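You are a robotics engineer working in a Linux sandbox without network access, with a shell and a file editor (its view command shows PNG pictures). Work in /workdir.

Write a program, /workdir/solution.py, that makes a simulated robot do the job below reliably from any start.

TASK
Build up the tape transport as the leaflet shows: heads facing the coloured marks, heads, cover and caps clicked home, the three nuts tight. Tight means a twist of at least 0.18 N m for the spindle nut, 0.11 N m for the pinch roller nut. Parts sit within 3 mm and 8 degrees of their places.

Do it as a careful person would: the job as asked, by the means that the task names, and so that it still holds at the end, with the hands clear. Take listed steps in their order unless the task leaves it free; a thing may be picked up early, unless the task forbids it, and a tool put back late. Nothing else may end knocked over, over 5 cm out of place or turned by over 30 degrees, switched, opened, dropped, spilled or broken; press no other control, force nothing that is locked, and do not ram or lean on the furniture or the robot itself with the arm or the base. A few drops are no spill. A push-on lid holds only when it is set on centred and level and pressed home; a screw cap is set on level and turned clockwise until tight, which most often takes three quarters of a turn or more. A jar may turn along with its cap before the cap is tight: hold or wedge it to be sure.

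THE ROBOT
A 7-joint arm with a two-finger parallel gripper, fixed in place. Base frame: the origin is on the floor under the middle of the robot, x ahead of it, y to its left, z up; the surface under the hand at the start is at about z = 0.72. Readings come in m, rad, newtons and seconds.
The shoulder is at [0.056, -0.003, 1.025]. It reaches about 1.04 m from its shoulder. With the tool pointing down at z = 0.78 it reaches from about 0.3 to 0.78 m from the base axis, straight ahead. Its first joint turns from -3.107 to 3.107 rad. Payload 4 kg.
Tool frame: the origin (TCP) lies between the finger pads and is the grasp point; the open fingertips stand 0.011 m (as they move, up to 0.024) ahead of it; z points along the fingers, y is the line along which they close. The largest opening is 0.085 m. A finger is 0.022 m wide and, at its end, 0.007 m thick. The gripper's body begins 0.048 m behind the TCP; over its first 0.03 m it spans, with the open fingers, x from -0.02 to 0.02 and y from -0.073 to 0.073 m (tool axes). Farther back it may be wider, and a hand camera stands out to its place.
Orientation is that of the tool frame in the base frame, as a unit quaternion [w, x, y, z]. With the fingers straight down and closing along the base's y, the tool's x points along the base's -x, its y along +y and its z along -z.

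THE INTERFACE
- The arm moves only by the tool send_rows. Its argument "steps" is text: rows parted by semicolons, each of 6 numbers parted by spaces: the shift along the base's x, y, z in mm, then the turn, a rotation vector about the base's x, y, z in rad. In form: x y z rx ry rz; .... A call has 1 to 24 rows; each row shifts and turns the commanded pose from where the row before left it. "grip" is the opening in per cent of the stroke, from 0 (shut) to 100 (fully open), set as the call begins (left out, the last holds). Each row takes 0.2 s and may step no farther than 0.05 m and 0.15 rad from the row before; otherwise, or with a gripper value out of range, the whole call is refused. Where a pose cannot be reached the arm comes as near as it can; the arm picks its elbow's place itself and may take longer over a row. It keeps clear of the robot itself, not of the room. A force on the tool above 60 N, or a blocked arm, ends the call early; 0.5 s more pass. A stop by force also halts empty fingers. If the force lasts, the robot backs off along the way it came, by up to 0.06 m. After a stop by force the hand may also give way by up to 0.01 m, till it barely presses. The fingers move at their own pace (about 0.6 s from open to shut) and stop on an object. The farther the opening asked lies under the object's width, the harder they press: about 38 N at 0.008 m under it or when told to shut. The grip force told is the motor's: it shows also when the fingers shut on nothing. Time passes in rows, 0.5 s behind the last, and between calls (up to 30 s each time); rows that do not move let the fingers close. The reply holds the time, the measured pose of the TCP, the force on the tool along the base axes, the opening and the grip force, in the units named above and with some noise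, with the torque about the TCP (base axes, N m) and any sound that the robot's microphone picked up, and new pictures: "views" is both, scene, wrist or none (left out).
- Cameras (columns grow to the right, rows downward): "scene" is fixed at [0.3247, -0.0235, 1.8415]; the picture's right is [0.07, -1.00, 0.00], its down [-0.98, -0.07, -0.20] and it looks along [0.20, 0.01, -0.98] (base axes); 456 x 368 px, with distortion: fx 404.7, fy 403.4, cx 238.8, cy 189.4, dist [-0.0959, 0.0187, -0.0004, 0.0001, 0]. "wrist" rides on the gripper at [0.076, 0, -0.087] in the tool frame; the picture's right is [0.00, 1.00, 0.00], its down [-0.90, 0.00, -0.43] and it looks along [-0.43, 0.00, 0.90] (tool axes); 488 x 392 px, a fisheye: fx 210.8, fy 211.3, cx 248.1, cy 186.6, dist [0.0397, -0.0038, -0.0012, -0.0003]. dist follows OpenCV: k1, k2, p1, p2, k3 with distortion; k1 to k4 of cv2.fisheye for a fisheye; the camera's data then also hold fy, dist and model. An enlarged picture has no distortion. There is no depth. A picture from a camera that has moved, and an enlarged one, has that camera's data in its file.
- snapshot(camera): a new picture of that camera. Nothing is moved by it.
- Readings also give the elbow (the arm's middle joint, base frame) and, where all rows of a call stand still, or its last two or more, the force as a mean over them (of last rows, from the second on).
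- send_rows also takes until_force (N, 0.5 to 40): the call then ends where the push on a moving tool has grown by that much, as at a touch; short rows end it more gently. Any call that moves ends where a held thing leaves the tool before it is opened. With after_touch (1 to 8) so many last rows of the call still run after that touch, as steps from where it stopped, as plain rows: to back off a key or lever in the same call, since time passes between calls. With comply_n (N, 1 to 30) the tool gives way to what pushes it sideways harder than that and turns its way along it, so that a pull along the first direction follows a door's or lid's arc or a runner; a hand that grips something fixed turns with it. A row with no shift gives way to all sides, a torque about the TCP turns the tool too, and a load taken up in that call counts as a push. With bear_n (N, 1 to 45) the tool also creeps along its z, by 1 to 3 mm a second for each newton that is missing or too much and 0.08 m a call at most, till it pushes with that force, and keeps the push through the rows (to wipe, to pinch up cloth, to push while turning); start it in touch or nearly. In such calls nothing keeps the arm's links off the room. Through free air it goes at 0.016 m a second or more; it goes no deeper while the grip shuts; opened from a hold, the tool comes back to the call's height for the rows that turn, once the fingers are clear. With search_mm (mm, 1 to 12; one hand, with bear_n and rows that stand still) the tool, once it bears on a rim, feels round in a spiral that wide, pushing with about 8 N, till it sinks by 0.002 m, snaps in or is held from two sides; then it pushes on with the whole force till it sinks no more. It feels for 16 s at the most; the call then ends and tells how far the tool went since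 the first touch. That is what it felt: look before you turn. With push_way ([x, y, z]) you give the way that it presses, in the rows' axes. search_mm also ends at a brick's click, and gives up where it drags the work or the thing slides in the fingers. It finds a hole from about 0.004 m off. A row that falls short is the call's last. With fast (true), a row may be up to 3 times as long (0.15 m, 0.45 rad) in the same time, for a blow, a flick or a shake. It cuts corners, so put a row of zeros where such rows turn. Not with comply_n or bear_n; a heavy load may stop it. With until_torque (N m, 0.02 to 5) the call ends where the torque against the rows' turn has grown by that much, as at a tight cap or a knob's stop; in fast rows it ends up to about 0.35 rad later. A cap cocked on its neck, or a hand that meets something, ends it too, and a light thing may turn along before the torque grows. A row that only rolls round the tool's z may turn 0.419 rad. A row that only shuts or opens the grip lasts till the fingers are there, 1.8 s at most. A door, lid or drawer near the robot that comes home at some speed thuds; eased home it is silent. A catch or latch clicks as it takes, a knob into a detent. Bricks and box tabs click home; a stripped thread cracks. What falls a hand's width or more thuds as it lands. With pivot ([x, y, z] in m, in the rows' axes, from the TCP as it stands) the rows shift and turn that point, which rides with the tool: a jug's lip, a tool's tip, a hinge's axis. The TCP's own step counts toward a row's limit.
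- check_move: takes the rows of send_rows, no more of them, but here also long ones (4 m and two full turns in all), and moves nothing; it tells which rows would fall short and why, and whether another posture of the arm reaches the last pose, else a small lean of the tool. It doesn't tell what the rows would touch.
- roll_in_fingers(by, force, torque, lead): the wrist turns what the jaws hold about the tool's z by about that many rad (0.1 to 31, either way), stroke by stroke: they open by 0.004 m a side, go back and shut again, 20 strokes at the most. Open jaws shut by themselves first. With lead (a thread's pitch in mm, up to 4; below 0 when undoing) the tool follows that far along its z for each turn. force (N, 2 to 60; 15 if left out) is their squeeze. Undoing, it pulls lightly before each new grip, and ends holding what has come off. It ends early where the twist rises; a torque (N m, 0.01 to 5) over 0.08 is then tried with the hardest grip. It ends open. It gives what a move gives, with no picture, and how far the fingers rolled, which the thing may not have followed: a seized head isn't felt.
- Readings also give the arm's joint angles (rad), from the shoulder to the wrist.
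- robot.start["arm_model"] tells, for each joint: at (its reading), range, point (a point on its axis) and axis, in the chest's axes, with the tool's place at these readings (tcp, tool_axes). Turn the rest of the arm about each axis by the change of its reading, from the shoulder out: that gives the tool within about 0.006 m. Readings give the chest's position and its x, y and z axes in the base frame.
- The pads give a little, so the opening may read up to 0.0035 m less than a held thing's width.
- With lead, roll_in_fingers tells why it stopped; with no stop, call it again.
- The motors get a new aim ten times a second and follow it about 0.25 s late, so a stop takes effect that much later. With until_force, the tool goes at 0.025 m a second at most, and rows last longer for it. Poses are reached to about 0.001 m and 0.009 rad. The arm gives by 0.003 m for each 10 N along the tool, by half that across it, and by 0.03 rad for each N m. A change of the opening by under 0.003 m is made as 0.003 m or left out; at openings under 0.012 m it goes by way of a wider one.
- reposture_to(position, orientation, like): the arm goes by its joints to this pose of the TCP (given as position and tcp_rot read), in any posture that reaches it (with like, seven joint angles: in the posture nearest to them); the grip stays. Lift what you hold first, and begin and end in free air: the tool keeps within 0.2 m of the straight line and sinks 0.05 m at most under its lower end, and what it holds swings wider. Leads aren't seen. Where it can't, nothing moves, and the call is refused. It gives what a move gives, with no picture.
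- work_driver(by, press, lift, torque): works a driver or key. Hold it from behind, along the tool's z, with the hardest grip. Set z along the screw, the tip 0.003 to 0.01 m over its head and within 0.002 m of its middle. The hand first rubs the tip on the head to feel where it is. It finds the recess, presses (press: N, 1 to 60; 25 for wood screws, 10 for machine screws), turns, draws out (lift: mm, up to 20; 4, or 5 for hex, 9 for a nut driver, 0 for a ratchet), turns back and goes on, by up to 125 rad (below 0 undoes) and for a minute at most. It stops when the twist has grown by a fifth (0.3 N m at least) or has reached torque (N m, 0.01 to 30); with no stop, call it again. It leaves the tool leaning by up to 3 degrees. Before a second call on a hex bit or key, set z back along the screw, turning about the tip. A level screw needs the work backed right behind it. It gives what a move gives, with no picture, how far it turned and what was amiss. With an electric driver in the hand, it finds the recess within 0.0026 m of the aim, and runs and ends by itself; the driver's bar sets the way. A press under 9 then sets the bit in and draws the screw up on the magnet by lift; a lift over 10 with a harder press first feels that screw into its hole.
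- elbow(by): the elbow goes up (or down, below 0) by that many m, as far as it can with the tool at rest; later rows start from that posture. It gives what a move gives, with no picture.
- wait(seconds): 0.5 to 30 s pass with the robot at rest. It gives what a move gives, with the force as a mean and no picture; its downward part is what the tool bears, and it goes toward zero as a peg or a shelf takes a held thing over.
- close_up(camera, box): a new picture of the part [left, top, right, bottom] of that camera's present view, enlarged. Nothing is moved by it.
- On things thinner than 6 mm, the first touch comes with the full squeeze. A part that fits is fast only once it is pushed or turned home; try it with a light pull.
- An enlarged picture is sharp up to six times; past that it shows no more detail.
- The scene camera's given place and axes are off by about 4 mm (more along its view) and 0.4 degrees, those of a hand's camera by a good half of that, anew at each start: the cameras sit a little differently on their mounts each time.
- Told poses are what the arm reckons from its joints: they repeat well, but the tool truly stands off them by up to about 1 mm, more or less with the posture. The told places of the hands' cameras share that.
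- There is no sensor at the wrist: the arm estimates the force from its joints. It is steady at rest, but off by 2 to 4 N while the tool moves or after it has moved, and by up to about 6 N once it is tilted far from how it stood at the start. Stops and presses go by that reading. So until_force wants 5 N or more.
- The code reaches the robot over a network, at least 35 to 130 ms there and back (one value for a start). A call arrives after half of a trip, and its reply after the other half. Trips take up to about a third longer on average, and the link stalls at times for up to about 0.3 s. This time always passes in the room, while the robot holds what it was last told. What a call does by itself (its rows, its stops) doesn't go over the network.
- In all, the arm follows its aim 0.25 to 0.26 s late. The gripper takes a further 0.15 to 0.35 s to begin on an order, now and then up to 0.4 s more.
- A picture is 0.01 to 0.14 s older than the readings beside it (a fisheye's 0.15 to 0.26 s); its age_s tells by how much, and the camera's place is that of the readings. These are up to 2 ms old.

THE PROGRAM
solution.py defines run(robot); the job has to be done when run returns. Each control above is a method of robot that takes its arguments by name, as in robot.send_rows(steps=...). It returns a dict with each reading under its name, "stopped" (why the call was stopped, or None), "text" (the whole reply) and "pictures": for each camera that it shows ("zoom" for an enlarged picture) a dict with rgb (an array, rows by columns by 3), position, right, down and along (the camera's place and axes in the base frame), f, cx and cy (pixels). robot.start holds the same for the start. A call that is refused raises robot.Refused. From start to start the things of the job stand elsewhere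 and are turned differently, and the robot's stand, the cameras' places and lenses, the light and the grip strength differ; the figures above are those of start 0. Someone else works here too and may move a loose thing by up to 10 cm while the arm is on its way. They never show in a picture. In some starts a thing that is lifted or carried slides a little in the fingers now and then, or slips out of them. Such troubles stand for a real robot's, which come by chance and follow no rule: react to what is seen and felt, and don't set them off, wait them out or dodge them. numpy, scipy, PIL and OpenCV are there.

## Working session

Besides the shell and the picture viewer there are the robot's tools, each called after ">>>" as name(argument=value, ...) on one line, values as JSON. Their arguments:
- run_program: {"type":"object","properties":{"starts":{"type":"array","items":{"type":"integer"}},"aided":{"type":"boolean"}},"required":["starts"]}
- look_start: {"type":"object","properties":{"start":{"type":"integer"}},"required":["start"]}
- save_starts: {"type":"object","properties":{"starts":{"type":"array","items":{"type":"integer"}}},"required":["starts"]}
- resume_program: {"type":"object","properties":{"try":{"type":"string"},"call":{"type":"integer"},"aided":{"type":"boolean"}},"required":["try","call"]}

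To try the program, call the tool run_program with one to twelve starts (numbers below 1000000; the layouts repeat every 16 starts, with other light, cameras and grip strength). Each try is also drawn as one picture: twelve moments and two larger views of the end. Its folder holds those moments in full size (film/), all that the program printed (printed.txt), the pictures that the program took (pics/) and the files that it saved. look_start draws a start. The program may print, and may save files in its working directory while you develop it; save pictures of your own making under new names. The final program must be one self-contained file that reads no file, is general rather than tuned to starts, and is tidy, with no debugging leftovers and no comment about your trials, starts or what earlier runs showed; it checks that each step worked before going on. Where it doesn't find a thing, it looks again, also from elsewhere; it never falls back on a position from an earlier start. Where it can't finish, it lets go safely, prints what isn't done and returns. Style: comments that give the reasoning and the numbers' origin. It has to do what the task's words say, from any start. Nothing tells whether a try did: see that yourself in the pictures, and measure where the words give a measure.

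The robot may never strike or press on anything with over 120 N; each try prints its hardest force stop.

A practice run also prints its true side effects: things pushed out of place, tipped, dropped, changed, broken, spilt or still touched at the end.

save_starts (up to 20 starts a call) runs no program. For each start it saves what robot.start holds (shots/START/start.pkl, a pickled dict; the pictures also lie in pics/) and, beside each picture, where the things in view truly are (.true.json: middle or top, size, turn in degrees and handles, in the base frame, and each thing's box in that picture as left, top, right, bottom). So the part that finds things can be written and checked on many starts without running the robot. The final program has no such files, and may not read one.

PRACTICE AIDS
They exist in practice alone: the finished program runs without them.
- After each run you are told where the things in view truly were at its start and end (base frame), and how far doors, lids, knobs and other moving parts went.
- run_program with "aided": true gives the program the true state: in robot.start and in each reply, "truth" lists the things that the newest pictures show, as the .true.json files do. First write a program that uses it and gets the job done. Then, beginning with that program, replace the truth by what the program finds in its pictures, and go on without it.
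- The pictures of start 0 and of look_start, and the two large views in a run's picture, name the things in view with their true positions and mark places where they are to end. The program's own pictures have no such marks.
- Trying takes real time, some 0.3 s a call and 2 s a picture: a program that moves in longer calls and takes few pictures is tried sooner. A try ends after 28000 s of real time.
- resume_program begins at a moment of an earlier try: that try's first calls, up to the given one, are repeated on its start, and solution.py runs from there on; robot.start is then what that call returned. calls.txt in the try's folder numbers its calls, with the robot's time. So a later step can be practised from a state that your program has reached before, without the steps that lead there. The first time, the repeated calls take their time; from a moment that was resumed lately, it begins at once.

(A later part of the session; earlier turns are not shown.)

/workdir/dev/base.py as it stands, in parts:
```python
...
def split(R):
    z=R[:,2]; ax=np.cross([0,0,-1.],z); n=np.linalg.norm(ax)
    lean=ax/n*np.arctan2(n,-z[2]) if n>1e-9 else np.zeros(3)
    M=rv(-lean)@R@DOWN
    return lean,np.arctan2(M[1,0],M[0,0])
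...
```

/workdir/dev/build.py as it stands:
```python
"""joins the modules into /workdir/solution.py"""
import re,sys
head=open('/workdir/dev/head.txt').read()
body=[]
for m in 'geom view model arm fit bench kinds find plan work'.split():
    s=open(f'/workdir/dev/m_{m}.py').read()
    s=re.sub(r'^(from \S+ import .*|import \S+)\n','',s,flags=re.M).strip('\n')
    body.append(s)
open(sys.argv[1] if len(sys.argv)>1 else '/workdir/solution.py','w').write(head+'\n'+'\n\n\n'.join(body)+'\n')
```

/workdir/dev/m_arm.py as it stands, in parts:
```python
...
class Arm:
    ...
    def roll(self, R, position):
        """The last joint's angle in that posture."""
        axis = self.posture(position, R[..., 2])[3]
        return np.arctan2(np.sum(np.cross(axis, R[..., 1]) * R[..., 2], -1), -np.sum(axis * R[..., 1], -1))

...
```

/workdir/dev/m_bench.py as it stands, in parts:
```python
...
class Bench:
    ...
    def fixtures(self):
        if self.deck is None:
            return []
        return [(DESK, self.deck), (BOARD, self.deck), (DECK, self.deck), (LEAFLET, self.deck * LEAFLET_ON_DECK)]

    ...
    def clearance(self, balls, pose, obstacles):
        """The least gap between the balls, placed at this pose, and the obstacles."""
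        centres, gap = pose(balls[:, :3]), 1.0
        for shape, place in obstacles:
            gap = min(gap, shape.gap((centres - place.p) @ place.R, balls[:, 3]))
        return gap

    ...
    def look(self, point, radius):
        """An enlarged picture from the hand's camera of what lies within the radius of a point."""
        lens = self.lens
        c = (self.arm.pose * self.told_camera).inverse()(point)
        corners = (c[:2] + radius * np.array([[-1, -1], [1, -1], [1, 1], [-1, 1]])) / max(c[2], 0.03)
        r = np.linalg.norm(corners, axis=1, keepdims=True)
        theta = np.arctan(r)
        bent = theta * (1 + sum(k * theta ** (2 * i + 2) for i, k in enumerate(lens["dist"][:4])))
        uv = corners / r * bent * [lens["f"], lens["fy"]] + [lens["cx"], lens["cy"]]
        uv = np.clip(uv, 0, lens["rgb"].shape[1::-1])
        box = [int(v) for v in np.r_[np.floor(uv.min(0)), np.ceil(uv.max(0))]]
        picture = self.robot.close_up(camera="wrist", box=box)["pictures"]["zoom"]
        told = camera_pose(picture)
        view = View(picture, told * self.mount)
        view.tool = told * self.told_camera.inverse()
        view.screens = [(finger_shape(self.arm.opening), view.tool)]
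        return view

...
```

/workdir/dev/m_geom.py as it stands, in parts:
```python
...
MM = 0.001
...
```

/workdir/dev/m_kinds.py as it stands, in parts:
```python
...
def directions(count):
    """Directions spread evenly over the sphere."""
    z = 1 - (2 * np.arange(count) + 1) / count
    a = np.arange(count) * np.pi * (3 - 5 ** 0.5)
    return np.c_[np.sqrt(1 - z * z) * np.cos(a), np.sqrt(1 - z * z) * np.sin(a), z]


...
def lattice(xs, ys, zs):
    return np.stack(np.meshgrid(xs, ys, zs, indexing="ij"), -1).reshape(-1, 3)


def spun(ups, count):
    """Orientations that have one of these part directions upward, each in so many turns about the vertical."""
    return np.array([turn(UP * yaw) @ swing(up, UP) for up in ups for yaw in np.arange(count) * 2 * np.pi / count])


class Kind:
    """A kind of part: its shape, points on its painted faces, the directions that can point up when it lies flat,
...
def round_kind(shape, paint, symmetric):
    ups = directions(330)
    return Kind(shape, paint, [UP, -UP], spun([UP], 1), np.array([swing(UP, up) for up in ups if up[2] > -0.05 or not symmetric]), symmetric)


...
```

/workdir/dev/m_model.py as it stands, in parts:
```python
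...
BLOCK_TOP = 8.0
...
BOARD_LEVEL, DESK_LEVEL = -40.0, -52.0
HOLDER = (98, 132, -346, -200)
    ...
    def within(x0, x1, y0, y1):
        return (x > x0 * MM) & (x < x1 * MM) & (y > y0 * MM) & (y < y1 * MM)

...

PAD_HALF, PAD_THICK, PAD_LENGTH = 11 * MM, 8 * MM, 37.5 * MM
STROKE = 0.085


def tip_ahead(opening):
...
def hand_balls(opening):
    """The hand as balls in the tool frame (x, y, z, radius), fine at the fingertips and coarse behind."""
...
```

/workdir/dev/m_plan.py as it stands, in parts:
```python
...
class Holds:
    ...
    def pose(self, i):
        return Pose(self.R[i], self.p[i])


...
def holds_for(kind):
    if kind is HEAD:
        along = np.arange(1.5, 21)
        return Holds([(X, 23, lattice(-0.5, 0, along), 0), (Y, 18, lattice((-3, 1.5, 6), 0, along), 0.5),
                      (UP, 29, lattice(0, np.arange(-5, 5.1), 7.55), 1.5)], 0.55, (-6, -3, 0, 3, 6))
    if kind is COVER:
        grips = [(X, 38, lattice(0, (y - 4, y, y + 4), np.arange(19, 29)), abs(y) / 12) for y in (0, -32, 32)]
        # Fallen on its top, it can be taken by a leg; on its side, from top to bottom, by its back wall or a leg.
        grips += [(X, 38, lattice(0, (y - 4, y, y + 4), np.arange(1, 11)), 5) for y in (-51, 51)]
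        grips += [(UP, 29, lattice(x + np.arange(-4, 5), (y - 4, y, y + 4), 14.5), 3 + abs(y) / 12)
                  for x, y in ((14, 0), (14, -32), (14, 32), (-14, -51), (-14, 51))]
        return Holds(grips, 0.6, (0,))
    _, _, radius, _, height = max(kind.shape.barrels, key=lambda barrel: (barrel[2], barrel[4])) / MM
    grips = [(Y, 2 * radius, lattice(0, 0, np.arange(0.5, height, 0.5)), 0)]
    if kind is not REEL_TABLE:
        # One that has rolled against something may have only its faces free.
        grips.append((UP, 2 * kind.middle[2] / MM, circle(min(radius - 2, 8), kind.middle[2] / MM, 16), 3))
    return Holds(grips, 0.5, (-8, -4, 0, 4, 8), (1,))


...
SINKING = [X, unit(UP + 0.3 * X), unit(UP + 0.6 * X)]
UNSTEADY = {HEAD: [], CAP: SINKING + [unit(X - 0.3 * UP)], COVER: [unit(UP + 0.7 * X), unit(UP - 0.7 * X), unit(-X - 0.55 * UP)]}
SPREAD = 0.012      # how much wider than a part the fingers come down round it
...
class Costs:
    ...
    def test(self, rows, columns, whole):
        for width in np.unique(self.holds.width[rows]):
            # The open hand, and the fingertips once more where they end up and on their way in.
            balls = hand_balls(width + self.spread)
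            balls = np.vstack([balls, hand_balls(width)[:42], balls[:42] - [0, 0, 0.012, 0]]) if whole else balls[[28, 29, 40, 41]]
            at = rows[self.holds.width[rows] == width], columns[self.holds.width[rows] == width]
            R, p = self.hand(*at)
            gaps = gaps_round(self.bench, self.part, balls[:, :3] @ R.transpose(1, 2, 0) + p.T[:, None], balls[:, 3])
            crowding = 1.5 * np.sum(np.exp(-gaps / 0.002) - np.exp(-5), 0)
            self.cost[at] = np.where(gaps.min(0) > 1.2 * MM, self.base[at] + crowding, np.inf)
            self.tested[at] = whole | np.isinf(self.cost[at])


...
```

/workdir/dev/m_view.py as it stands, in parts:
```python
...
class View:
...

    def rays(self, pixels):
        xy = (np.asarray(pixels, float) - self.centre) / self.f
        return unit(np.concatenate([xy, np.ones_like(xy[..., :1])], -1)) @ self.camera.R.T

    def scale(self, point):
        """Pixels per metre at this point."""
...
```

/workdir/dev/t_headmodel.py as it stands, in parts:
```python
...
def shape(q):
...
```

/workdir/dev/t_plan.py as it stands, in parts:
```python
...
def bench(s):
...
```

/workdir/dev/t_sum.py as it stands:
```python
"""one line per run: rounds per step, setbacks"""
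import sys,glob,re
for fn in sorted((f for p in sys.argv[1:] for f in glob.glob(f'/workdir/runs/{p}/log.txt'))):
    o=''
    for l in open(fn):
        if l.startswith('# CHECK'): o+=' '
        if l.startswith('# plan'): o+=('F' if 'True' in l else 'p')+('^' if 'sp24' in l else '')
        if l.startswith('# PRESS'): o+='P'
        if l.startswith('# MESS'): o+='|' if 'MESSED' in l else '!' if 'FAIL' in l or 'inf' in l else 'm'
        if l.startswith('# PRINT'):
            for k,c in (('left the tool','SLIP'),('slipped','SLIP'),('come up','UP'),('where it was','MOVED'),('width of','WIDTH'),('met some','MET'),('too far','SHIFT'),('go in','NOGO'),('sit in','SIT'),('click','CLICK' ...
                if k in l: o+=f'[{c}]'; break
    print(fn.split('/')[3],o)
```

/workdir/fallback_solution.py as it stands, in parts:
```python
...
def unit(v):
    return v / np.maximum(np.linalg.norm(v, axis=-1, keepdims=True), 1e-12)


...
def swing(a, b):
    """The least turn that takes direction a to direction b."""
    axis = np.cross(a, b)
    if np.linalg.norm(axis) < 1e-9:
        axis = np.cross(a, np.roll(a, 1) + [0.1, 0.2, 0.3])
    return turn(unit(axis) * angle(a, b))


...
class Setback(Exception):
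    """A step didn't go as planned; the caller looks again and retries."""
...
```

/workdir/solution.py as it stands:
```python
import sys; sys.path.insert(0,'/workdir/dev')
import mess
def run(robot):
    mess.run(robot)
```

```bash
cd /workdir/dev; cat m_work.py; cat drv.py
```

```text
from m_plan import *


# ---------------------------------------------------------------- taking, carrying and fitting

# The leaflet's steps. Levels are those of the part's underside over the plate (mm): where it ends up, and where it would
# stand on the rim if it missed. A nut has its thread's pitch (mm) and the twist that the task calls tight (N m).
Step = collections.namedtuple("Step", "name place seat rim most_lean clicks pitch tight", defaults=(False, 0, 0))
ROLLER_TOP = COLLAR_TOP + 16

JOB = ([Step(name, at, BLOCK_TOP, BLOCK_TOP + 6.9, 42, True) for name, at in SLOTS.items()]
       + [Step("head cover", COVER_PLACE, BLOCK_TOP, PIN_TOP, 20, True),
          Step("pinch roller", PINCH_POST, COLLAR_TOP, PINCH_TOP, 20)]
       + [Step("guide roller", at, COLLAR_TOP, GUIDE_TOP, 20) for at in GUIDE_POSTS]
       + [Step("pinch roller nut", PINCH_POST, ROLLER_TOP, PINCH_TOP, 10, pitch=1.0, tight=0.11)]
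       + [Step("roller cap", at, ROLLER_TOP, GUIDE_TOP, 10, True) for at in GUIDE_POSTS]
       + [Step("reel table", at, COLLAR_TOP, SPINDLE_TOP, 20) for at in SPINDLES]
       + [Step("spindle nut", at, ROLLER_TOP, SPINDLE_TOP, 10, pitch=1.25, tight=0.18) for at in SPINDLES])

FREE_TURNS = 6          # a nut set on its post rests on the thread's start, this many turns above its seat
TOUCH = 8               # N; the arm's force reading wanders by up to 4 N as it moves
STAND_OFF = 0.03


class Worker:
    def __init__(self, robot):
        self.robot, self.bench = robot, Bench(robot)
        self.arm, self.finder = self.bench.arm, Finder(self.bench)
        self.part = None      # the part last gripped, while its whereabouts depend on the hand
        self.held = None      # its pose in the tool frame
        self.shunned = []

    def goal(self, step):
        return self.bench.deck * Pose(p=np.array([*step.place, step.seat]) * MM)

    def sighted(self, part, pose):
        """Looks from where the hand is for the part at this pose: the share of its outline that shows, and how far off it is."""
        kind, middle = part.kind, pose(part.kind.middle)
        view = self.bench.look(middle, kind.radius + 0.012)
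        view.screens += self.bench.obstacles(but=part)[2:]
        seen = refine(kind.shape, pose, [view], FINE, (0.001, 0.02))
        # One view tells little along its line of sight.
        off, sight = seen(kind.middle) - middle, unit(middle - view.camera.p)
        return evidence(kind, seen, [view])[1], off - sight * (off @ sight)

    # -- taking

    def take(self, part, way):
        bench, arm = self.bench, self.arm
        grasp = way.met * way.hold
        bench.travel(grasp.shifted(-STAND_OFF * grasp.z), way.width + way.spread, rest=2)
        share, off = self.sighted(part, part.pose)
        if share < 0.3:
            raise Setback(f"the {part.name} isn't where it was")
        grasp = grasp.shifted(off)
        self.shunned.append(grasp)
        arm.settle(grasp.shifted(-STAND_OFF * grasp.z))
        if arm.follow([grasp], 0.005, until_force=TOUCH + 1) and (grasp.p - arm.pose.p) @ grasp.z > 2 * MM:
            raise Setback(f"the fingers met something on their way to the {part.name}")
        arm.settle(grasp, tries=1)
        arm.rest(1, grip=0)
        # The pads give, so the opening reads up to 3.5 mm under the width.
        if not -4 * MM < arm.opening - way.width < 2 * MM:
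            arm.rest(1, grip=max(arm.opening + LET_GO, way.width + way.spread))
            raise Setback(f"what the fingers shut on hasn't the width of the {part.name}")
        self.shunned.pop()
        self.part, self.held = part, arm.pose.inverse() * way.met.shifted(off)
        self.held.p[1] = way.hold.inverse().p[1]
        if arm.follow([arm.pose.shifted(UP * STAND_OFF)], 0.008):
            raise Setback(f"the {part.name} didn't come up")

    def load(self):
        points = self.held(self.part.kind.shape.points[::4])
        return np.c_[points, np.full(len(points), 2 * MM)]

    def measure_hold(self):
        """Fits the held part in the tool frame. It can slide and pivot in the pads' plane, so fits start from all over that."""
        kind, before = self.part.kind, self.held
        view = self.bench.look(self.arm.pose(before(kind.middle)), kind.radius + 0.015)
        view.camera, view.screens = view.tool.inverse() * view.camera, [(view.screens[0][0], Pose())]
        fits = []
        for x, z, tilt in lattice((-4, -2, 0, 2, 4), (0, 4), (-0.2, 0, 0.2)):
            R = turn(Y * tilt) @ before.R
            pose = Pose(R, before(kind.middle) + np.array([x, 0, z]) * MM - R @ kind.middle)
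            pose = refine(kind.shape, pose, [view], FINE, (0.002, 0.0005, 0.0007, 0.03, 0.07, 0.03))
            length, share = evidence(kind, pose, [view])
            moved = np.linalg.norm(pose(kind.middle) - before(kind.middle)) + 0.015 * angle(pose.z, before.z)
            fits.append((length * np.exp(-moved / 0.04), share, pose))
        _, share, pose = max(fits, key=lambda fit: fit[0])
        # Bevels make a part look farther off than it is, by 0.8 mm and a head by 2.5 mm. Its distance is poorly seen in
        # any case, so it counts in full only where the part has plainly slid.
        moved, sight = pose(kind.middle) - before(kind.middle), unit(before(kind.middle) - view.camera.p)
        farther = moved @ sight
        if np.linalg.norm(moved - farther * sight) < 2 * MM:
            bias, weight = (2.5, 0.3) if kind is HEAD else (0.8, 0.3 if kind is COVER else 0.7)
            pose = pose.shifted(sight * (weight * (farther - bias * MM) - farther))
        self.held = pose
        if kind is HEAD and back_to_front(self.part.name, pose, view, self.bench.white):
            raise Setback(f"the {self.part.name} is held back to front")
        return share

    def hover(self, target):
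        """Brings the held part over its target, clear of all on the deck, and gives the target as the arm reckons here.

        That reckoning is off by up to a millimetre, which varies with the posture, so the deck is measured anew.
        """
        bench, part = self.bench, self.part
        lowest = target(part.kind.shape.points)[:, 2].min() - bench.deck.p[2]
        bench.travel(target.shifted(UP * (0.04 - lowest)) * self.held.inverse(), load=self.load(), but=part, rest=3)
        share = self.measure_hold()
        view = bench.look(target.p, 0.075)
        view.screens += [(other.kind.shape, view.tool * self.held if other is part else other.pose) for other in bench.parts]
        here = refine(DECK, bench.deck, [view], FINE, (0.001, 0.001, 0.0004, 0.001, 0.001, 0.002))
        return here * bench.deck.inverse() * target, share

    def let_go(self):
        arm = self.arm
        arm.rest(1, grip=arm.opening + LET_GO + MM)
        self.held = None
        arm.follow([arm.pose.shifted(-STAND_OFF * arm.pose.z)], 0.01, rest=2)

    def park(self, target):
        """Puts the held part down on the plate, to be measured and taken anew."""
        arm, part = self.arm, self.part
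        self.hover(target)
        down = (target * self.held.inverse()).shifted(-UP * 0.004)
        arm.follow([down.shifted(UP * 0.02)], 0.01)
        arm.follow([down], 0.004, until_force=TOUCH - 2)
        self.check_hold()
        self.let_go()
        part.pose, self.part = target, None

    def check_hold(self):
        if self.arm.opening < 0.01:
            raise Setback(f"the {self.part.name} slipped out of the fingers")

    # -- fitting

    def bear(self, force, rows=8, **options):
        self.arm.rest(rows, bear_n=force, push_way=[0, 0, -1], **options)

    def clicked(self):
        return "snap" in self.arm.heard or "click" in self.arm.heard

    def insert(self, step, target):
        """Lowers the held part onto its post or into its slot, and tells whether it went in."""
        arm = self.arm
        target, share = self.hover(target)
        seated = target * self.held.inverse()
        if share < 0.35 or not self.usable(seated, step):
            raise Setback(f"the {step.name} has shifted too far in the fingers")

        def height():
            return (arm.pose.p - seated.p)[2] / MM - FREE_TURNS * step.pitch

        arm.settle(Pose(seated.R, np.r_[seated.p[:2], arm.pose.p[2]]))
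        arm.heard = ""
        arm.follow([seated.shifted(-UP * 0.003)], 0.004, until_force=TOUCH)
        self.check_hold()
        touched, depth = height(), step.rim - step.seat
        if not step.clicks:
            if touched > 1.5:
                self.bear(10, 2, search_mm=4)
            self.check_hold()
            return height() < 2.5
        # A head that has found its slot sinks 2 mm at 15 N, and feeling round would cock it. A cap that has missed its
        # post would tip over in the fingers at that force, so it is felt in at once.
        if self.part.kind is not CAP or touched < depth / 2:
            self.bear(15)
        if not self.clicked() and height() > max(depth / 2, touched - 1.2):
            self.bear(15 if self.part.kind is CAP else 20, 2, search_mm=4)
        if not self.clicked() and height() < max(depth / 2, touched - 1.2):
            self.bear(23)      # beyond this the part slides in the fingers
        left = height()
        self.bear(6, 5)
        self.check_hold()
        if self.clicked():
            return left < depth - 1
        return left < depth / 2 and self.measure_hold() > 0.3 and angle((arm.pose * self.held).z, UP) < 0.15

    def usable(self, seated, step):
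        """Whether the hand can be at this pose, now that the hold has been measured."""
        gap = self.bench.clearance(hand_balls(self.arm.opening + LET_GO), seated.shifted(UP * FREE_TURNS * step.pitch * MM),
                                   self.bench.obstacles(but=self.part))
        return gap > 0 and np.linalg.norm(turn_vector(seated.R @ self.arm.pose.R.T)) < 0.3

    def upright(self, tips, opening, roll):
        """The tool pointing straight down with its fingertips at a place and its last joint at this angle."""
        return Pose(facing(np.arctan2(tips[1], tips[0]) + np.pi + roll), tips + UP * tip_ahead(opening))

    def press(self, part):
        """Presses a part home with the shut fingertips, which can push harder than a grip holds; a long part at its ends too."""
        arm, top = self.arm, part.kind.shape.points[:, 2].max()
        for y in (0, 0.04, -0.04) if part.kind is COVER else (0,):
            on_top = self.upright(part.pose([0, y, top]), 0, 0)
            self.bench.travel(on_top.shifted(UP * 0.015), 0)
            arm.follow([on_top.shifted(-UP * 0.003)], 0.004, until_force=TOUCH)
            self.bear(36, 10)
            home = (arm.pose.p - on_top.p)[2] < 1.2 * MM
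            self.bear(6, 5)
            arm.follow([on_top.shifted(UP * 0.02)], 0.01)
            if self.clicked():
                return True
        return home

    def tighten(self, step, part):
        """Runs a nut down and tightens it to 1.6 times what is asked, as the twist is only estimated from the joints."""
        arm, bench = self.arm, self.bench
        width, seat = 2 * part.kind.shape.barrels[0][2], self.goal(step).p[2]
        left = max(0.0, part.pose.p[2] - seat)
        # The fingertips grip the upper 9 mm of the nut. A stroke takes the last joint back by 2.6 rad.
        seated = self.upright(np.r_[part.pose.p[:2], seat + 0.004], width, 1.3)
        bench.travel(seated.shifted(UP * (left + 0.02)), width + SPREAD, rest=2)
        seated = seated.shifted(self.sighted(part, part.pose)[1] * [1, 1, 0])
        if arm.follow([seated.shifted(UP * left)], 0.004, until_force=TOUCH + 1):
            return False
        stops = 0
        for _ in range(8):
            arm.settle(Pose(swing(arm.pose.z, -UP) @ arm.pose.R, seated.p + UP * left), tries=2)
            reply = arm.call("roll_in_fingers", by=16, lead=step.pitch, torque=1.6 * step.tight)
            left = max(0.0, left - reply["fingers rolled"] / (2 * np.pi) * step.pitch * MM)
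            # Tight is when the twist is reached again with hardly any more turning.
            stops = stops + 1 if "torque asked for" in (reply["stopped"] or "") else 0
            if stops > 1 and reply["fingers rolled"] < 0.3:
                break
        part.pose = Pose(part.pose.R, np.r_[part.pose.p[:2], seat])
        arm.follow([arm.pose.shifted(UP * STAND_OFF)], 0.01, rest=2)
        return stops > 1

    def sits(self, part):
        share, off = self.sighted(part, part.pose)
        return share > 0.3 and np.linalg.norm(off) < 2.2 * MM

    def fit(self, step, target):
        arm, part = self.arm, self.part
        for _ in range(3):
            if self.insert(step, target):
                break
            arm.follow([arm.pose.shifted(UP * 0.02)], 0.005)
        else:
            raise Setback(f"the {step.name} doesn't go in")
        self.let_go()
        part.pose, self.part = target.shifted(UP * FREE_TURNS * step.pitch * MM), None
        if not self.sits(part):
            raise Setback(f"the {step.name} doesn't sit in its place")

    def secure(self, step, part):
        if step.clicks and not self.clicked() and not self.press(part):
            raise Setback(f"the {step.name} doesn't click home")
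        if step.pitch and not (self.tighten(step, part) and self.sits(part)):
            raise Setback(f"the {step.name} doesn't come tight on its seat")
        part.fitted = True

    def in_place(self, step, part):
        """Whether a part that has been measured from close by is on its post or in its slot, the right way round."""
        goal, kind = self.goal(step), part.kind
        off = part.middle - goal(kind.middle)
        turned = min(np.linalg.norm(turn_vector(pose.R @ goal.R.T)) for pose in alike(kind, part.pose, kind.symmetric))
        return np.linalg.norm(off[:2]) < 2 * MM and off[2] < (3 + FREE_TURNS * step.pitch) * MM and turned < 0.13

    # -- the job

    def recover(self):
        """Frees the hand after a setback. A part that is still held is put down on the plate as it is."""
        arm, bench, part = self.arm, self.bench, self.part
        if part and arm.opening > 0.01:
            now = arm.pose * self.held
            for x, y in PARKING:
                place = bench.deck(np.array([x, y, 0]) * MM)
                if all(np.linalg.norm((other.middle - place)[:2]) > 0.035 for other in bench.parts if other is not part):
                    break
            target = now.shifted(place - np.r_[now(part.kind.middle)[:2], now(part.kind.shape.points)[:, 2].min()])
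            arm.follow([arm.pose.shifted(UP * STAND_OFF)], 0.005)
            try:
                return self.park(target)
            except Setback:
                if arm.opening > 0.01:
                    raise
        if part:
            bench.parts.remove(part)
            self.finder.lost_at = arm.pose(UP * tip_ahead(0))
        self.part = self.held = None
        arm.follow([arm.pose.shifted(-STAND_OFF * arm.pose.z)], 0.01)

    def do(self, step):
        """Carries out one step; each round takes the part one move further, or recovers from what went wrong."""
        self.shunned, self.arm.heard, troubled, second_looks = [], "", False, 0
        for _ in range(14):
            try:
                if troubled:
                    self.recover()
                troubled = True
                part = self.finder.locate(step.name)
                if part is None:
                    raise GivenUp(f"the {step.name} is nowhere in sight")
                if second_looks < 2 and self.in_place(step, part):
                    second_looks += 1
                    return self.secure(step, part)
                way = plan(self.bench, part, self.goal(step), np.radians(step.most_lean), self.shunned)
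                self.take(part, way)
                if way.final:
                    self.fit(step, way.target)
                    return self.secure(step, part)
                self.park(way.target)
                troubled = False
            except Setback as setback:
                print(f"{setback}; trying again")
        raise GivenUp(f"the {step.name} couldn't be fitted")

    def prepare(self):
        for _ in range(3):
            try:
                self.bench.find_deck()
                return self.finder.survey(self.bench.overview(STATIONS))
            except Setback as setback:
                print(f"{setback}; trying again")
        raise GivenUp("the deck couldn't be measured")

    def missing(self):
        """The fitted parts that a last look doesn't find in their places. The heads are hidden by the cover."""
        amiss = []
        for part in self.bench.parts:
            if part.fitted and part.kind is not HEAD:
                self.bench.look_from(part.middle, np.array([-0.05, 0, 0.2]), 0.05)
                if not self.sits(part):
                    amiss.append(part.name)
        return amiss

    def withdraw(self):
        """Puts down whatever is held and lifts the hand clear."""
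        try:
            if self.part:
                self.recover()
        except Setback:
            # It can't be carried to the plate, so it is lowered onto what is under it.
            self.arm.follow([self.arm.pose.shifted(-UP * 0.15)], 0.005, until_force=TOUCH)
            self.let_go()
        self.arm.follow([self.arm.pose.shifted(UP * 0.1)], rest=2)


def run(robot):
    worker, left = Worker(robot), list(JOB)
    try:
        worker.prepare()
        while left:
            worker.do(left[0])
            left.pop(0)
        amiss = worker.missing()
        print(f"Not seen in place at the end: {', '.join(amiss)}" if amiss else "The tape transport is built up.")
    except (GivenUp, Setback) as reason:
        print(f"Stopped, as {reason}. Not done: {', '.join(step.name for step in left) or 'the last look'}.")
    worker.withdraw()
"""dev helpers: checkpoints, truth comparison, pictures"""
import pickle,sys,traceback
from m_work import *
import m_kinds
from tap import Tap,SKIP
from measure import draw
KINDS={k:v for k,v in vars(m_kinds).items() if isinstance(v,Kind)}
class P(pickle.Pickler):
    def persistent_id(s,o):
        if isinstance(o,Tap): return 'robot'
        if isinstance(o,Kind): return [k for k,v in KINDS.items() if v is o][0]
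def ck(w,*more):
    r=w.robot; P(open(f'ck_{r.n}.pkl','wb')).dump((r.n,w,more)); r.say('CHECKPOINT',r.n)
def restore(robot,fn):
    class U(pickle.Unpickler):
        def persistent_load(s,k): return robot if k=='robot' else KINDS[k]
    robot.n,w,more=U(open('/workdir/runs/'+fn,'rb')).load(); return w,more
def dk(w,p): return (w.bench.deck.inverse()(p)*1000).round(1).tolist()
def truth(w,name,near):
    T=[t for t in w.robot.truth or [] if t['name']==name]
    if not T: return None
    t=min(T,key=lambda t:np.linalg.norm(np.array(t['centre'])-near))
    return f"true-est {((np.array(t['centre'])-near)*1000).round(1).tolist()} yaw {t.get('yaw')} tilt {t.get('tilt')} z {t.get('foot_top_z')}"+''.join(f' {k}={v}' for k,v in t.items() if k not in('name','centre','size','yaw','tilt','foot_top_z','box'))
def pic(w,tag,view,shape=None,pose=None):
    cv2.imwrite(f'{w.robot.n:04d}_{tag}.png',draw(view,shape,pose))

def said(arm): return ' | '.join(l for l in arm.reply['text'].split('\n') if l.split(':')[0] not in SKIP)[:150]
import m_work,m_find,time
def wrap(cls,name,after,before=None):
    f=getattr(cls,name)
    def g(s,*a,**k):
        x=before(s,*a) if before else None
        o=f(s,*a,**k); after(s,o,x,*a); return o
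    setattr(cls,name,g)
def r1(v,k=1000): return np.round(np.array(v)*k,1).tolist()
W=[None]
def instrument():
    def a_loc(f,p,_,*a): w=W[0]; p and w.robot.say('=====',p.name,dk(w,p.middle),'up',p.pose.R[2].round(2),round(p.score,2),truth(w,p.name,p.middle))
    wrap(Finder,'locate',a_loc)
    def b_take(w,part,way): g=way.met*way.hold; w.robot.say(f'plan w{way.width*1000:.0f} sp{way.spread*1000:.0f} final={way.final} cost {way.cost:.1f} lean {np.degrees(angle(g.z,-UP)):.0f}/{np.degrees(angle(way.hold.z,-UP)):.0f}',r1(way.hold.p))
    wrap(Worker,'take',lambda *a:0,b_take)
    def b_look(b,*a): return 0
    def a_look(b,v,*a): b.lastview=copy.copy(v); b.lastview.screens=list(v.screens)
    wrap(Bench,'look',a_look)
    def a_sight(w,o,_,part,pose): w.robot.say('sighted',part.name,round(o[0],2),r1(o[1]),truth(w,part.name,pose(part.kind.middle))); pic(w,'sight',w.bench.lastview,part.kind.shape,pose)
    wrap(Worker,'sighted',a_sight)
    def a_hold(w,o,h0):
        K=w.part.kind; v=w.bench.lastview
        w.robot.say('held',round(o,2),'tool',r1(w.held(K.middle)-h0(K.middle)),turn_vector(w.held.R@h0.R.T).round(2),'world',r1(v.tool.R@(w.held(K.middle)-h0(K.middle))),truth(w,w.part.name,v.tool(w.held(K.middle))))
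        pic(w,'held',v,K.shape,v.tool*w.held); v.tensors={}; pickle.dump((w.part.name,v,h0,w.held,[t for t in w.robot.truth or [] if t['name']==w.part.name]),open(f'held_{w.robot.n}.pkl','wb'))
    wrap(Worker,'measure_hold',a_hold,lambda w:w.held)
    def a_hov(w,o,_,t): w.seated=o[0]*w.held.inverse(); w.robot.say('local',r1(o[0].p-t.p))
    wrap(Worker,'hover',a_hov)
    def st(w): return r1(w.arm.pose.p-w.seated.p)
    wrap(Worker,'bear',lambda w,o,x,f,*a:w.robot.say('bear',f,x,'->',st(w),w.arm.force.round(0),said(w.arm)[:110]),lambda w,*a:st(w))
    wrap(Worker,'insert',lambda w,o,*a:w.robot.say('insert',o,st(w)))
    wrap(Worker,'press',lambda w,o,*a:w.robot.say('PRESS',o))
    wrap(Worker,'recover',lambda w,o,x:w.robot.say('RECOVERED',None if w.finder.lost_at is None else dk(w,w.finder.lost_at)),lambda w:w.robot.say('SETBACK',sys.exc_info()[1],'|',said(w.arm)))
def job(robot,steps=None,fn=None,nuts=True):
    r=Tap(robot); instrument()
    if not nuts: Worker.tighten=lambda *a:True; f=Worker.sits; Worker.sits=lambda w,p,raised=None:f(w,p,raised or 0) if raised is not None else True
    if fn: w,(k0,)=restore(r,fn); W[0]=w; w.arm.note(robot.start)
    else:
        w=W[0]=Worker(r); k0=0; w.bench.find_deck(); w.finder.survey(w.bench.overview(STATIONS))
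        r.say('survey',[(p.name,round(float(p.score),2)) for p in w.bench.parts],len(w.finder.doubtful))
    for k,step in enumerate(JOB):
        if k<k0 or (steps and k not in steps): continue
        w.bench.lastview=None; ck(w,k); w.do(step)
    r.say('DONE',round(time.time()-r.t0)); return w

def full(robot):
    """the real top level, with logging"""
    r=Tap(robot); instrument()
    def a_init(w,*a): W[0]=w
    wrap(Worker,'__init__',a_init)
    wrap(Worker,'prepare',lambda w,*a:r.say('survey',[(p.name,round(float(p.score),2)) for p in w.bench.parts],len(w.finder.doubtful)))
    def b_do(w,step): w.bench.lastview=None; ck(w,[i for i,s in enumerate(JOB) if s is step][0])
    wrap(Worker,'do',lambda *a:0,b_do)
    import builtins
    def pr(*a): r.say('PRINT',*a); builtins.print(*a)
    m_work.print=pr
    m_work.run(r); r.say('DONE',round(time.time()-r.t0),'cpu',round(time.process_time()))
```

```bash
cd /workdir/dev; python - <<'E'
import re
p='m_plan.py'; s=open(p).read()
old=s[s.index("        # Fallen on its top, it can be taken by a leg;"):s.index("        grips += [(UP, 29, lattice(x + np.arange")]
s=s.replace(old,"        # Fallen on its side, it can be taken from top to bottom, by its back wall or a leg.\n")
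s=s.replace(", unit(UP - 0.7 * X), unit(-X - 0.55 * UP)]}",", unit(UP - 0.7 * X)]}")
open(p,'w').write(s)
p='m_bench.py'; s=open(p).read()
s=s.replace('''        picture = self.robot.close_up(camera="wrist", box=box)["pictures"]["zoom"]
''','''        try:
            picture = self.robot.close_up(camera="wrist", box=box)["pictures"]["zoom"]
        except self.robot.Refused as refusal:
            raise Setback(f"the robot refused a picture ({refusal})") from None
''')
open(p,'w').write(s)
E
git -C /workdir status 2>/dev/null | head -3; grep -n "UNSTEADY" m_plan.py; python t_sum.py '02[23]_*' | cut -c1-220 | head -60
```

```text
81:UNSTEADY = {HEAD: [], CAP: SINKING + [unit(X - 0.3 * UP)], COVER: [unit(UP + 0.7 * X), unit(UP - 0.7 * X)]}
158:        for up in kind.rests + UNSTEADY.get(kind, SINKING):
022_start2  pF pF F F F F F F FP[CLICK]F [STOP]
022_start3  pF F[SLIP]ppF pF F F F F F F F F pF F F[OK]
022_start5  pF F p[SLIP]ppF F^[UP]F^ F F F F F[SLIP]F F F F F F[OK]
022_start7  pF pF pF F^ F F F F F F F F F F[OK]
023_start10  pF F pF pFP F F p^F F F F F pF F F[OK]
023_start12  pF F pp^pF pF F F F F F F F pF F F[OK]
023_start14  F pF pF F^ F F F^ F F F F F F F[OK]
023_start15  pF pF pF [NOWAY]pF F F F F F F F F F F[OK]
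023_start4  pF F pF F F F F F F F pF pF F F[OK]
023_start6  ppF pF pF F F F F F F F F F F F[OK]
023_start8  p^[WIDTH][NOWAY]ppF pF pF FP F F F pF F F F[MOVED]F F F F[OK]
023_start9  pF pF pp^pppF F F F F F F F F F F F[OK]
```

```bash
cd /workdir/dev; python build.py; cd ..; python - <<'E'
import ast,re,collections
src=open('solution.py').read()
tree=ast.parse(src)
names=collections.Counter(re.findall(r'[A-Za-z_]\w*',src))
defs=[]
for n in ast.walk(tree):
    if isinstance(n,(ast.FunctionDef,ast.ClassDef)): defs.append(n.name)
    if isinstance(n,ast.Assign):
        for t in n.targets:
            for m in ast.walk(t):
                if isinstance(m,ast.Name): defs.append(m.id)
                if isinstance(m,ast.Attribute): defs.append(m.attr)
print([d for d in dict.fromkeys(defs) if names[d]<2])
print(max(map(len,src.split('\n'))), len(src.split('\n')))
print([i+1 for i,l in enumerate(src.split('\n')) if len(l)>130])
E
nproc; free -g | head -2; df -h /workdir | tail -1; du -sh runs
```

```text
['PAD_HALF', 'PAD_THICK', 'PAD_LENGTH', 'run', '__mul__', '__call__', 'rays']
141 1849
[329, 440, 737, 857, 1135, 1415, 1421]
2
               total        used        free      shared  buff/cache   available
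Mem:               3           0           3           0           0           3
/dev/vda        252G  4.7G   77G   6% /
3.2G	runs
```

```bash
cd /workdir/dev; grep -ln "rays(\|PAD_" *.py; python - <<'E'
def sub(p,a,b):
    s=open(p).read(); assert s.count(a)==1,(p,a); open(p,'w').write(s.replace(a,b))
sub('m_model.py',"PAD_HALF, PAD_THICK, PAD_LENGTH = 11 * MM, 8 * MM, 37.5 * MM\n","")
sub('m_view.py','''    def rays(self, pixels):
        xy = (np.asarray(pixels, float) - self.centre) / self.f
        return unit(np.concatenate([xy, np.ones_like(xy[..., :1])], -1)) @ self.camera.R.T

''','')
E
cd ..; for n in 329 440 737 857 1135 1415 1421; do sed -n ${n}p solution.py; done; cat dev/t_sum.py; grep -c . runs/023_start8/calls.txt; tail -3 runs/023_start8/calls.txt | cut -c1-200; ls runs/023_start8 | head -20
```

```text
m_find.py
m_fit.py
m_model.py
m_view.py
ortho.py
    return MM * np.select([within(-76, -36, -36, 80), within(-106, 106, -160, 160), within(*HOLDER), within(-120, 200, -380, 380)],
        """For an elbow-up arm with the tool along this direction: the wrist's distance, its twist, its bend and its bending axis."""
        cost = np.abs(arm.roll(turns, places) - arm.reply["joint angles"][6]) + 2 * np.linalg.norm(turns[:, :, 2] - arm.pose.z, axis=1)
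    return Kind(shape, paint, [UP, -UP], spun([UP], 1), np.array([swing(UP, up) for up in ups if up[2] > -0.05 or not symmetric]), symmetric)
            if self.bench.clearance(np.c_[kind.shape.points, 0 * kind.shape.points[:, 0]], pose, self.bench.fixtures()[2:]) < -5 * MM:
        return self.R[columns] @ self.holds.R[rows], np.einsum("nij,nj->ni", self.R[columns], self.holds.p[rows]) + self.p[columns]
            balls = np.vstack([balls, hand_balls(width)[:42], balls[:42] - [0, 0, 0.012, 0]]) if whole else balls[[28, 29, 40, 41]]
"""one line per run: rounds per step, setbacks"""
import sys,glob,re
for fn in sorted((f for p in sys.argv[1:] for f in glob.glob(f'/workdir/runs/{p}/log.txt'))):
    o=''
    for l in open(fn):
        if l.startswith('# CHECK'): o+=' '
        if l.startswith('# plan'): o+=('F' if 'True' in l else 'p')+('^' if 'sp24' in l else '')
        if l.startswith('# PRESS'): o+='P'
        if l.startswith('# MESS'): o+='|' if 'MESSED' in l else '!' if 'FAIL' in l or 'inf' in l else 'm'
        if l.startswith('# PRINT'):
            for k,c in (('left the tool','SLIP'),('slipped','SLIP'),('come up','UP'),('where it was','MOVED'),('width of','WIDTH'),('met some','MET'),('too far','SHIFT'),('go in','NOGO'),('sit in','SIT'),('click','CLICK'),('tight','TIGHT'),('no way','NOWAY'),('Stopped','STOP'),('built up','OK'),('Not seen','AMISS'),('arrive','ARRIVE'),('','?')):
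                if k in l: o+=f'[{c}]'; break
    print(fn.split('/')[3],o)
586
584 1509.0 s close_up
585 1509.1 s close_up
586 1510.7 s send_rows
0053_sight.png
0074_sight.png
0080_held.png
0093_sight.png
0099_held.png
0114_sight.png
0121_held.png
0131_sight.png
0140_sight.png
0145_held.png
0159_sight.png
0165_held.png
0174_sight.png
0183_sight.png
0189_held.png
0204_sight.png
0212_held.png
0222_sight.png
0230_sight.png
0237_held.png
```

```bash
cd /workdir/dev; python - <<'E'
def sub(p,a,b):
    s=open(p).read(); assert s.count(a)==1,(p,a); open(p,'w').write(s.replace(a,b))
sub('m_model.py','''    return MM * np.select([within(-76, -36, -36, 80), within(-106, 106, -160, 160), within(*HOLDER), within(-120, 200, -380, 380)],
                          [BLOCK_TOP, 0, BOARD_LEVEL + 10, BOARD_LEVEL], DESK_LEVEL)''','''    areas = [within(-76, -36, -36, 80), within(-106, 106, -160, 160), within(*HOLDER), within(-120, 200, -380, 380)]
    return MM * np.select(areas, [BLOCK_TOP, 0, BOARD_LEVEL + 10, BOARD_LEVEL], DESK_LEVEL)''')
sub('m_arm.py','''"""For an elbow-up arm with the tool along this direction: the wrist's distance, its twist, its bend and its bending axis."""''','''"""With the elbow up and the tool along this direction: the wrist's distance, twist, bend and bending axis."""''')
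sub('m_bench.py','''        cost = np.abs(arm.roll(turns, places) - arm.reply["joint angles"][6]) + 2 * np.linalg.norm(turns[:, :, 2] - arm.pose.z, axis=1)
''','''        cost = np.abs(arm.roll(turns, places) - arm.reply["joint angles"][6])
        cost += 2 * np.linalg.norm(turns[:, :, 2] - arm.pose.z, axis=1)
''')
sub('m_kinds.py','''    ups = directions(330)
    return Kind(shape, paint, [UP, -UP], spun([UP], 1), np.array([swing(UP, up) for up in ups if up[2] > -0.05 or not symmetric]), symmetric)''','''    tilts = np.array([swing(UP, up) for up in directions(330) if up[2] > -0.05 or not symmetric])
    return Kind(shape, paint, [UP, -UP], spun([UP], 1), tilts, symmetric)''')
sub('m_find.py','''            if self.bench.clearance(np.c_[kind.shape.points, 0 * kind.shape.points[:, 0]], pose, self.bench.fixtures()[2:]) < -5 * MM:
''','''            balls = np.c_[kind.shape.points, np.zeros(len(kind.shape.points))]
            if self.bench.clearance(balls, pose, self.bench.fixtures()[2:]) < -5 * MM:
''')
sub('m_plan.py','''        return self.R[columns] @ self.holds.R[rows], np.einsum("nij,nj->ni", self.R[columns], self.holds.p[rows]) + self.p[columns]
''','''        R = self.R[columns]
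        return R @ self.holds.R[rows], np.einsum("nij,nj->ni", R, self.holds.p[rows]) + self.p[columns]
''')
sub('m_plan.py','''            # The open hand, and the fingertips once more where they end up and on their way in.
            balls = hand_balls(width + self.spread)
            balls = np.vstack([balls, hand_balls(width)[:42], balls[:42] - [0, 0, 0.012, 0]]) if whole else balls[[28, 29, 40, 41]]
''','''            balls = hand_balls(width + self.spread)
            if whole:
                # The open hand, and the fingertips once more where they end up and on their way in.
                balls = np.vstack([balls, hand_balls(width)[TIPS], balls[TIPS] - [0, 0, 0.012, 0]])
            else:
                balls = balls[TIP_CORNERS]
''')
sub('m_model.py','''STROKE = 0.085
''','''STROKE = 0.085
TIPS, TIP_CORNERS = slice(42), [28, 29, 40, 41]      # which of hand_balls make up the fingertips, and their outer corners
''')
E
python build.py; cd ..; python -c "
import time; t=time.time()
import solution; print('ok',time.time()-t)"; cp solution.py cand_025.py
```

```text
ok 0.5640697479248047
```

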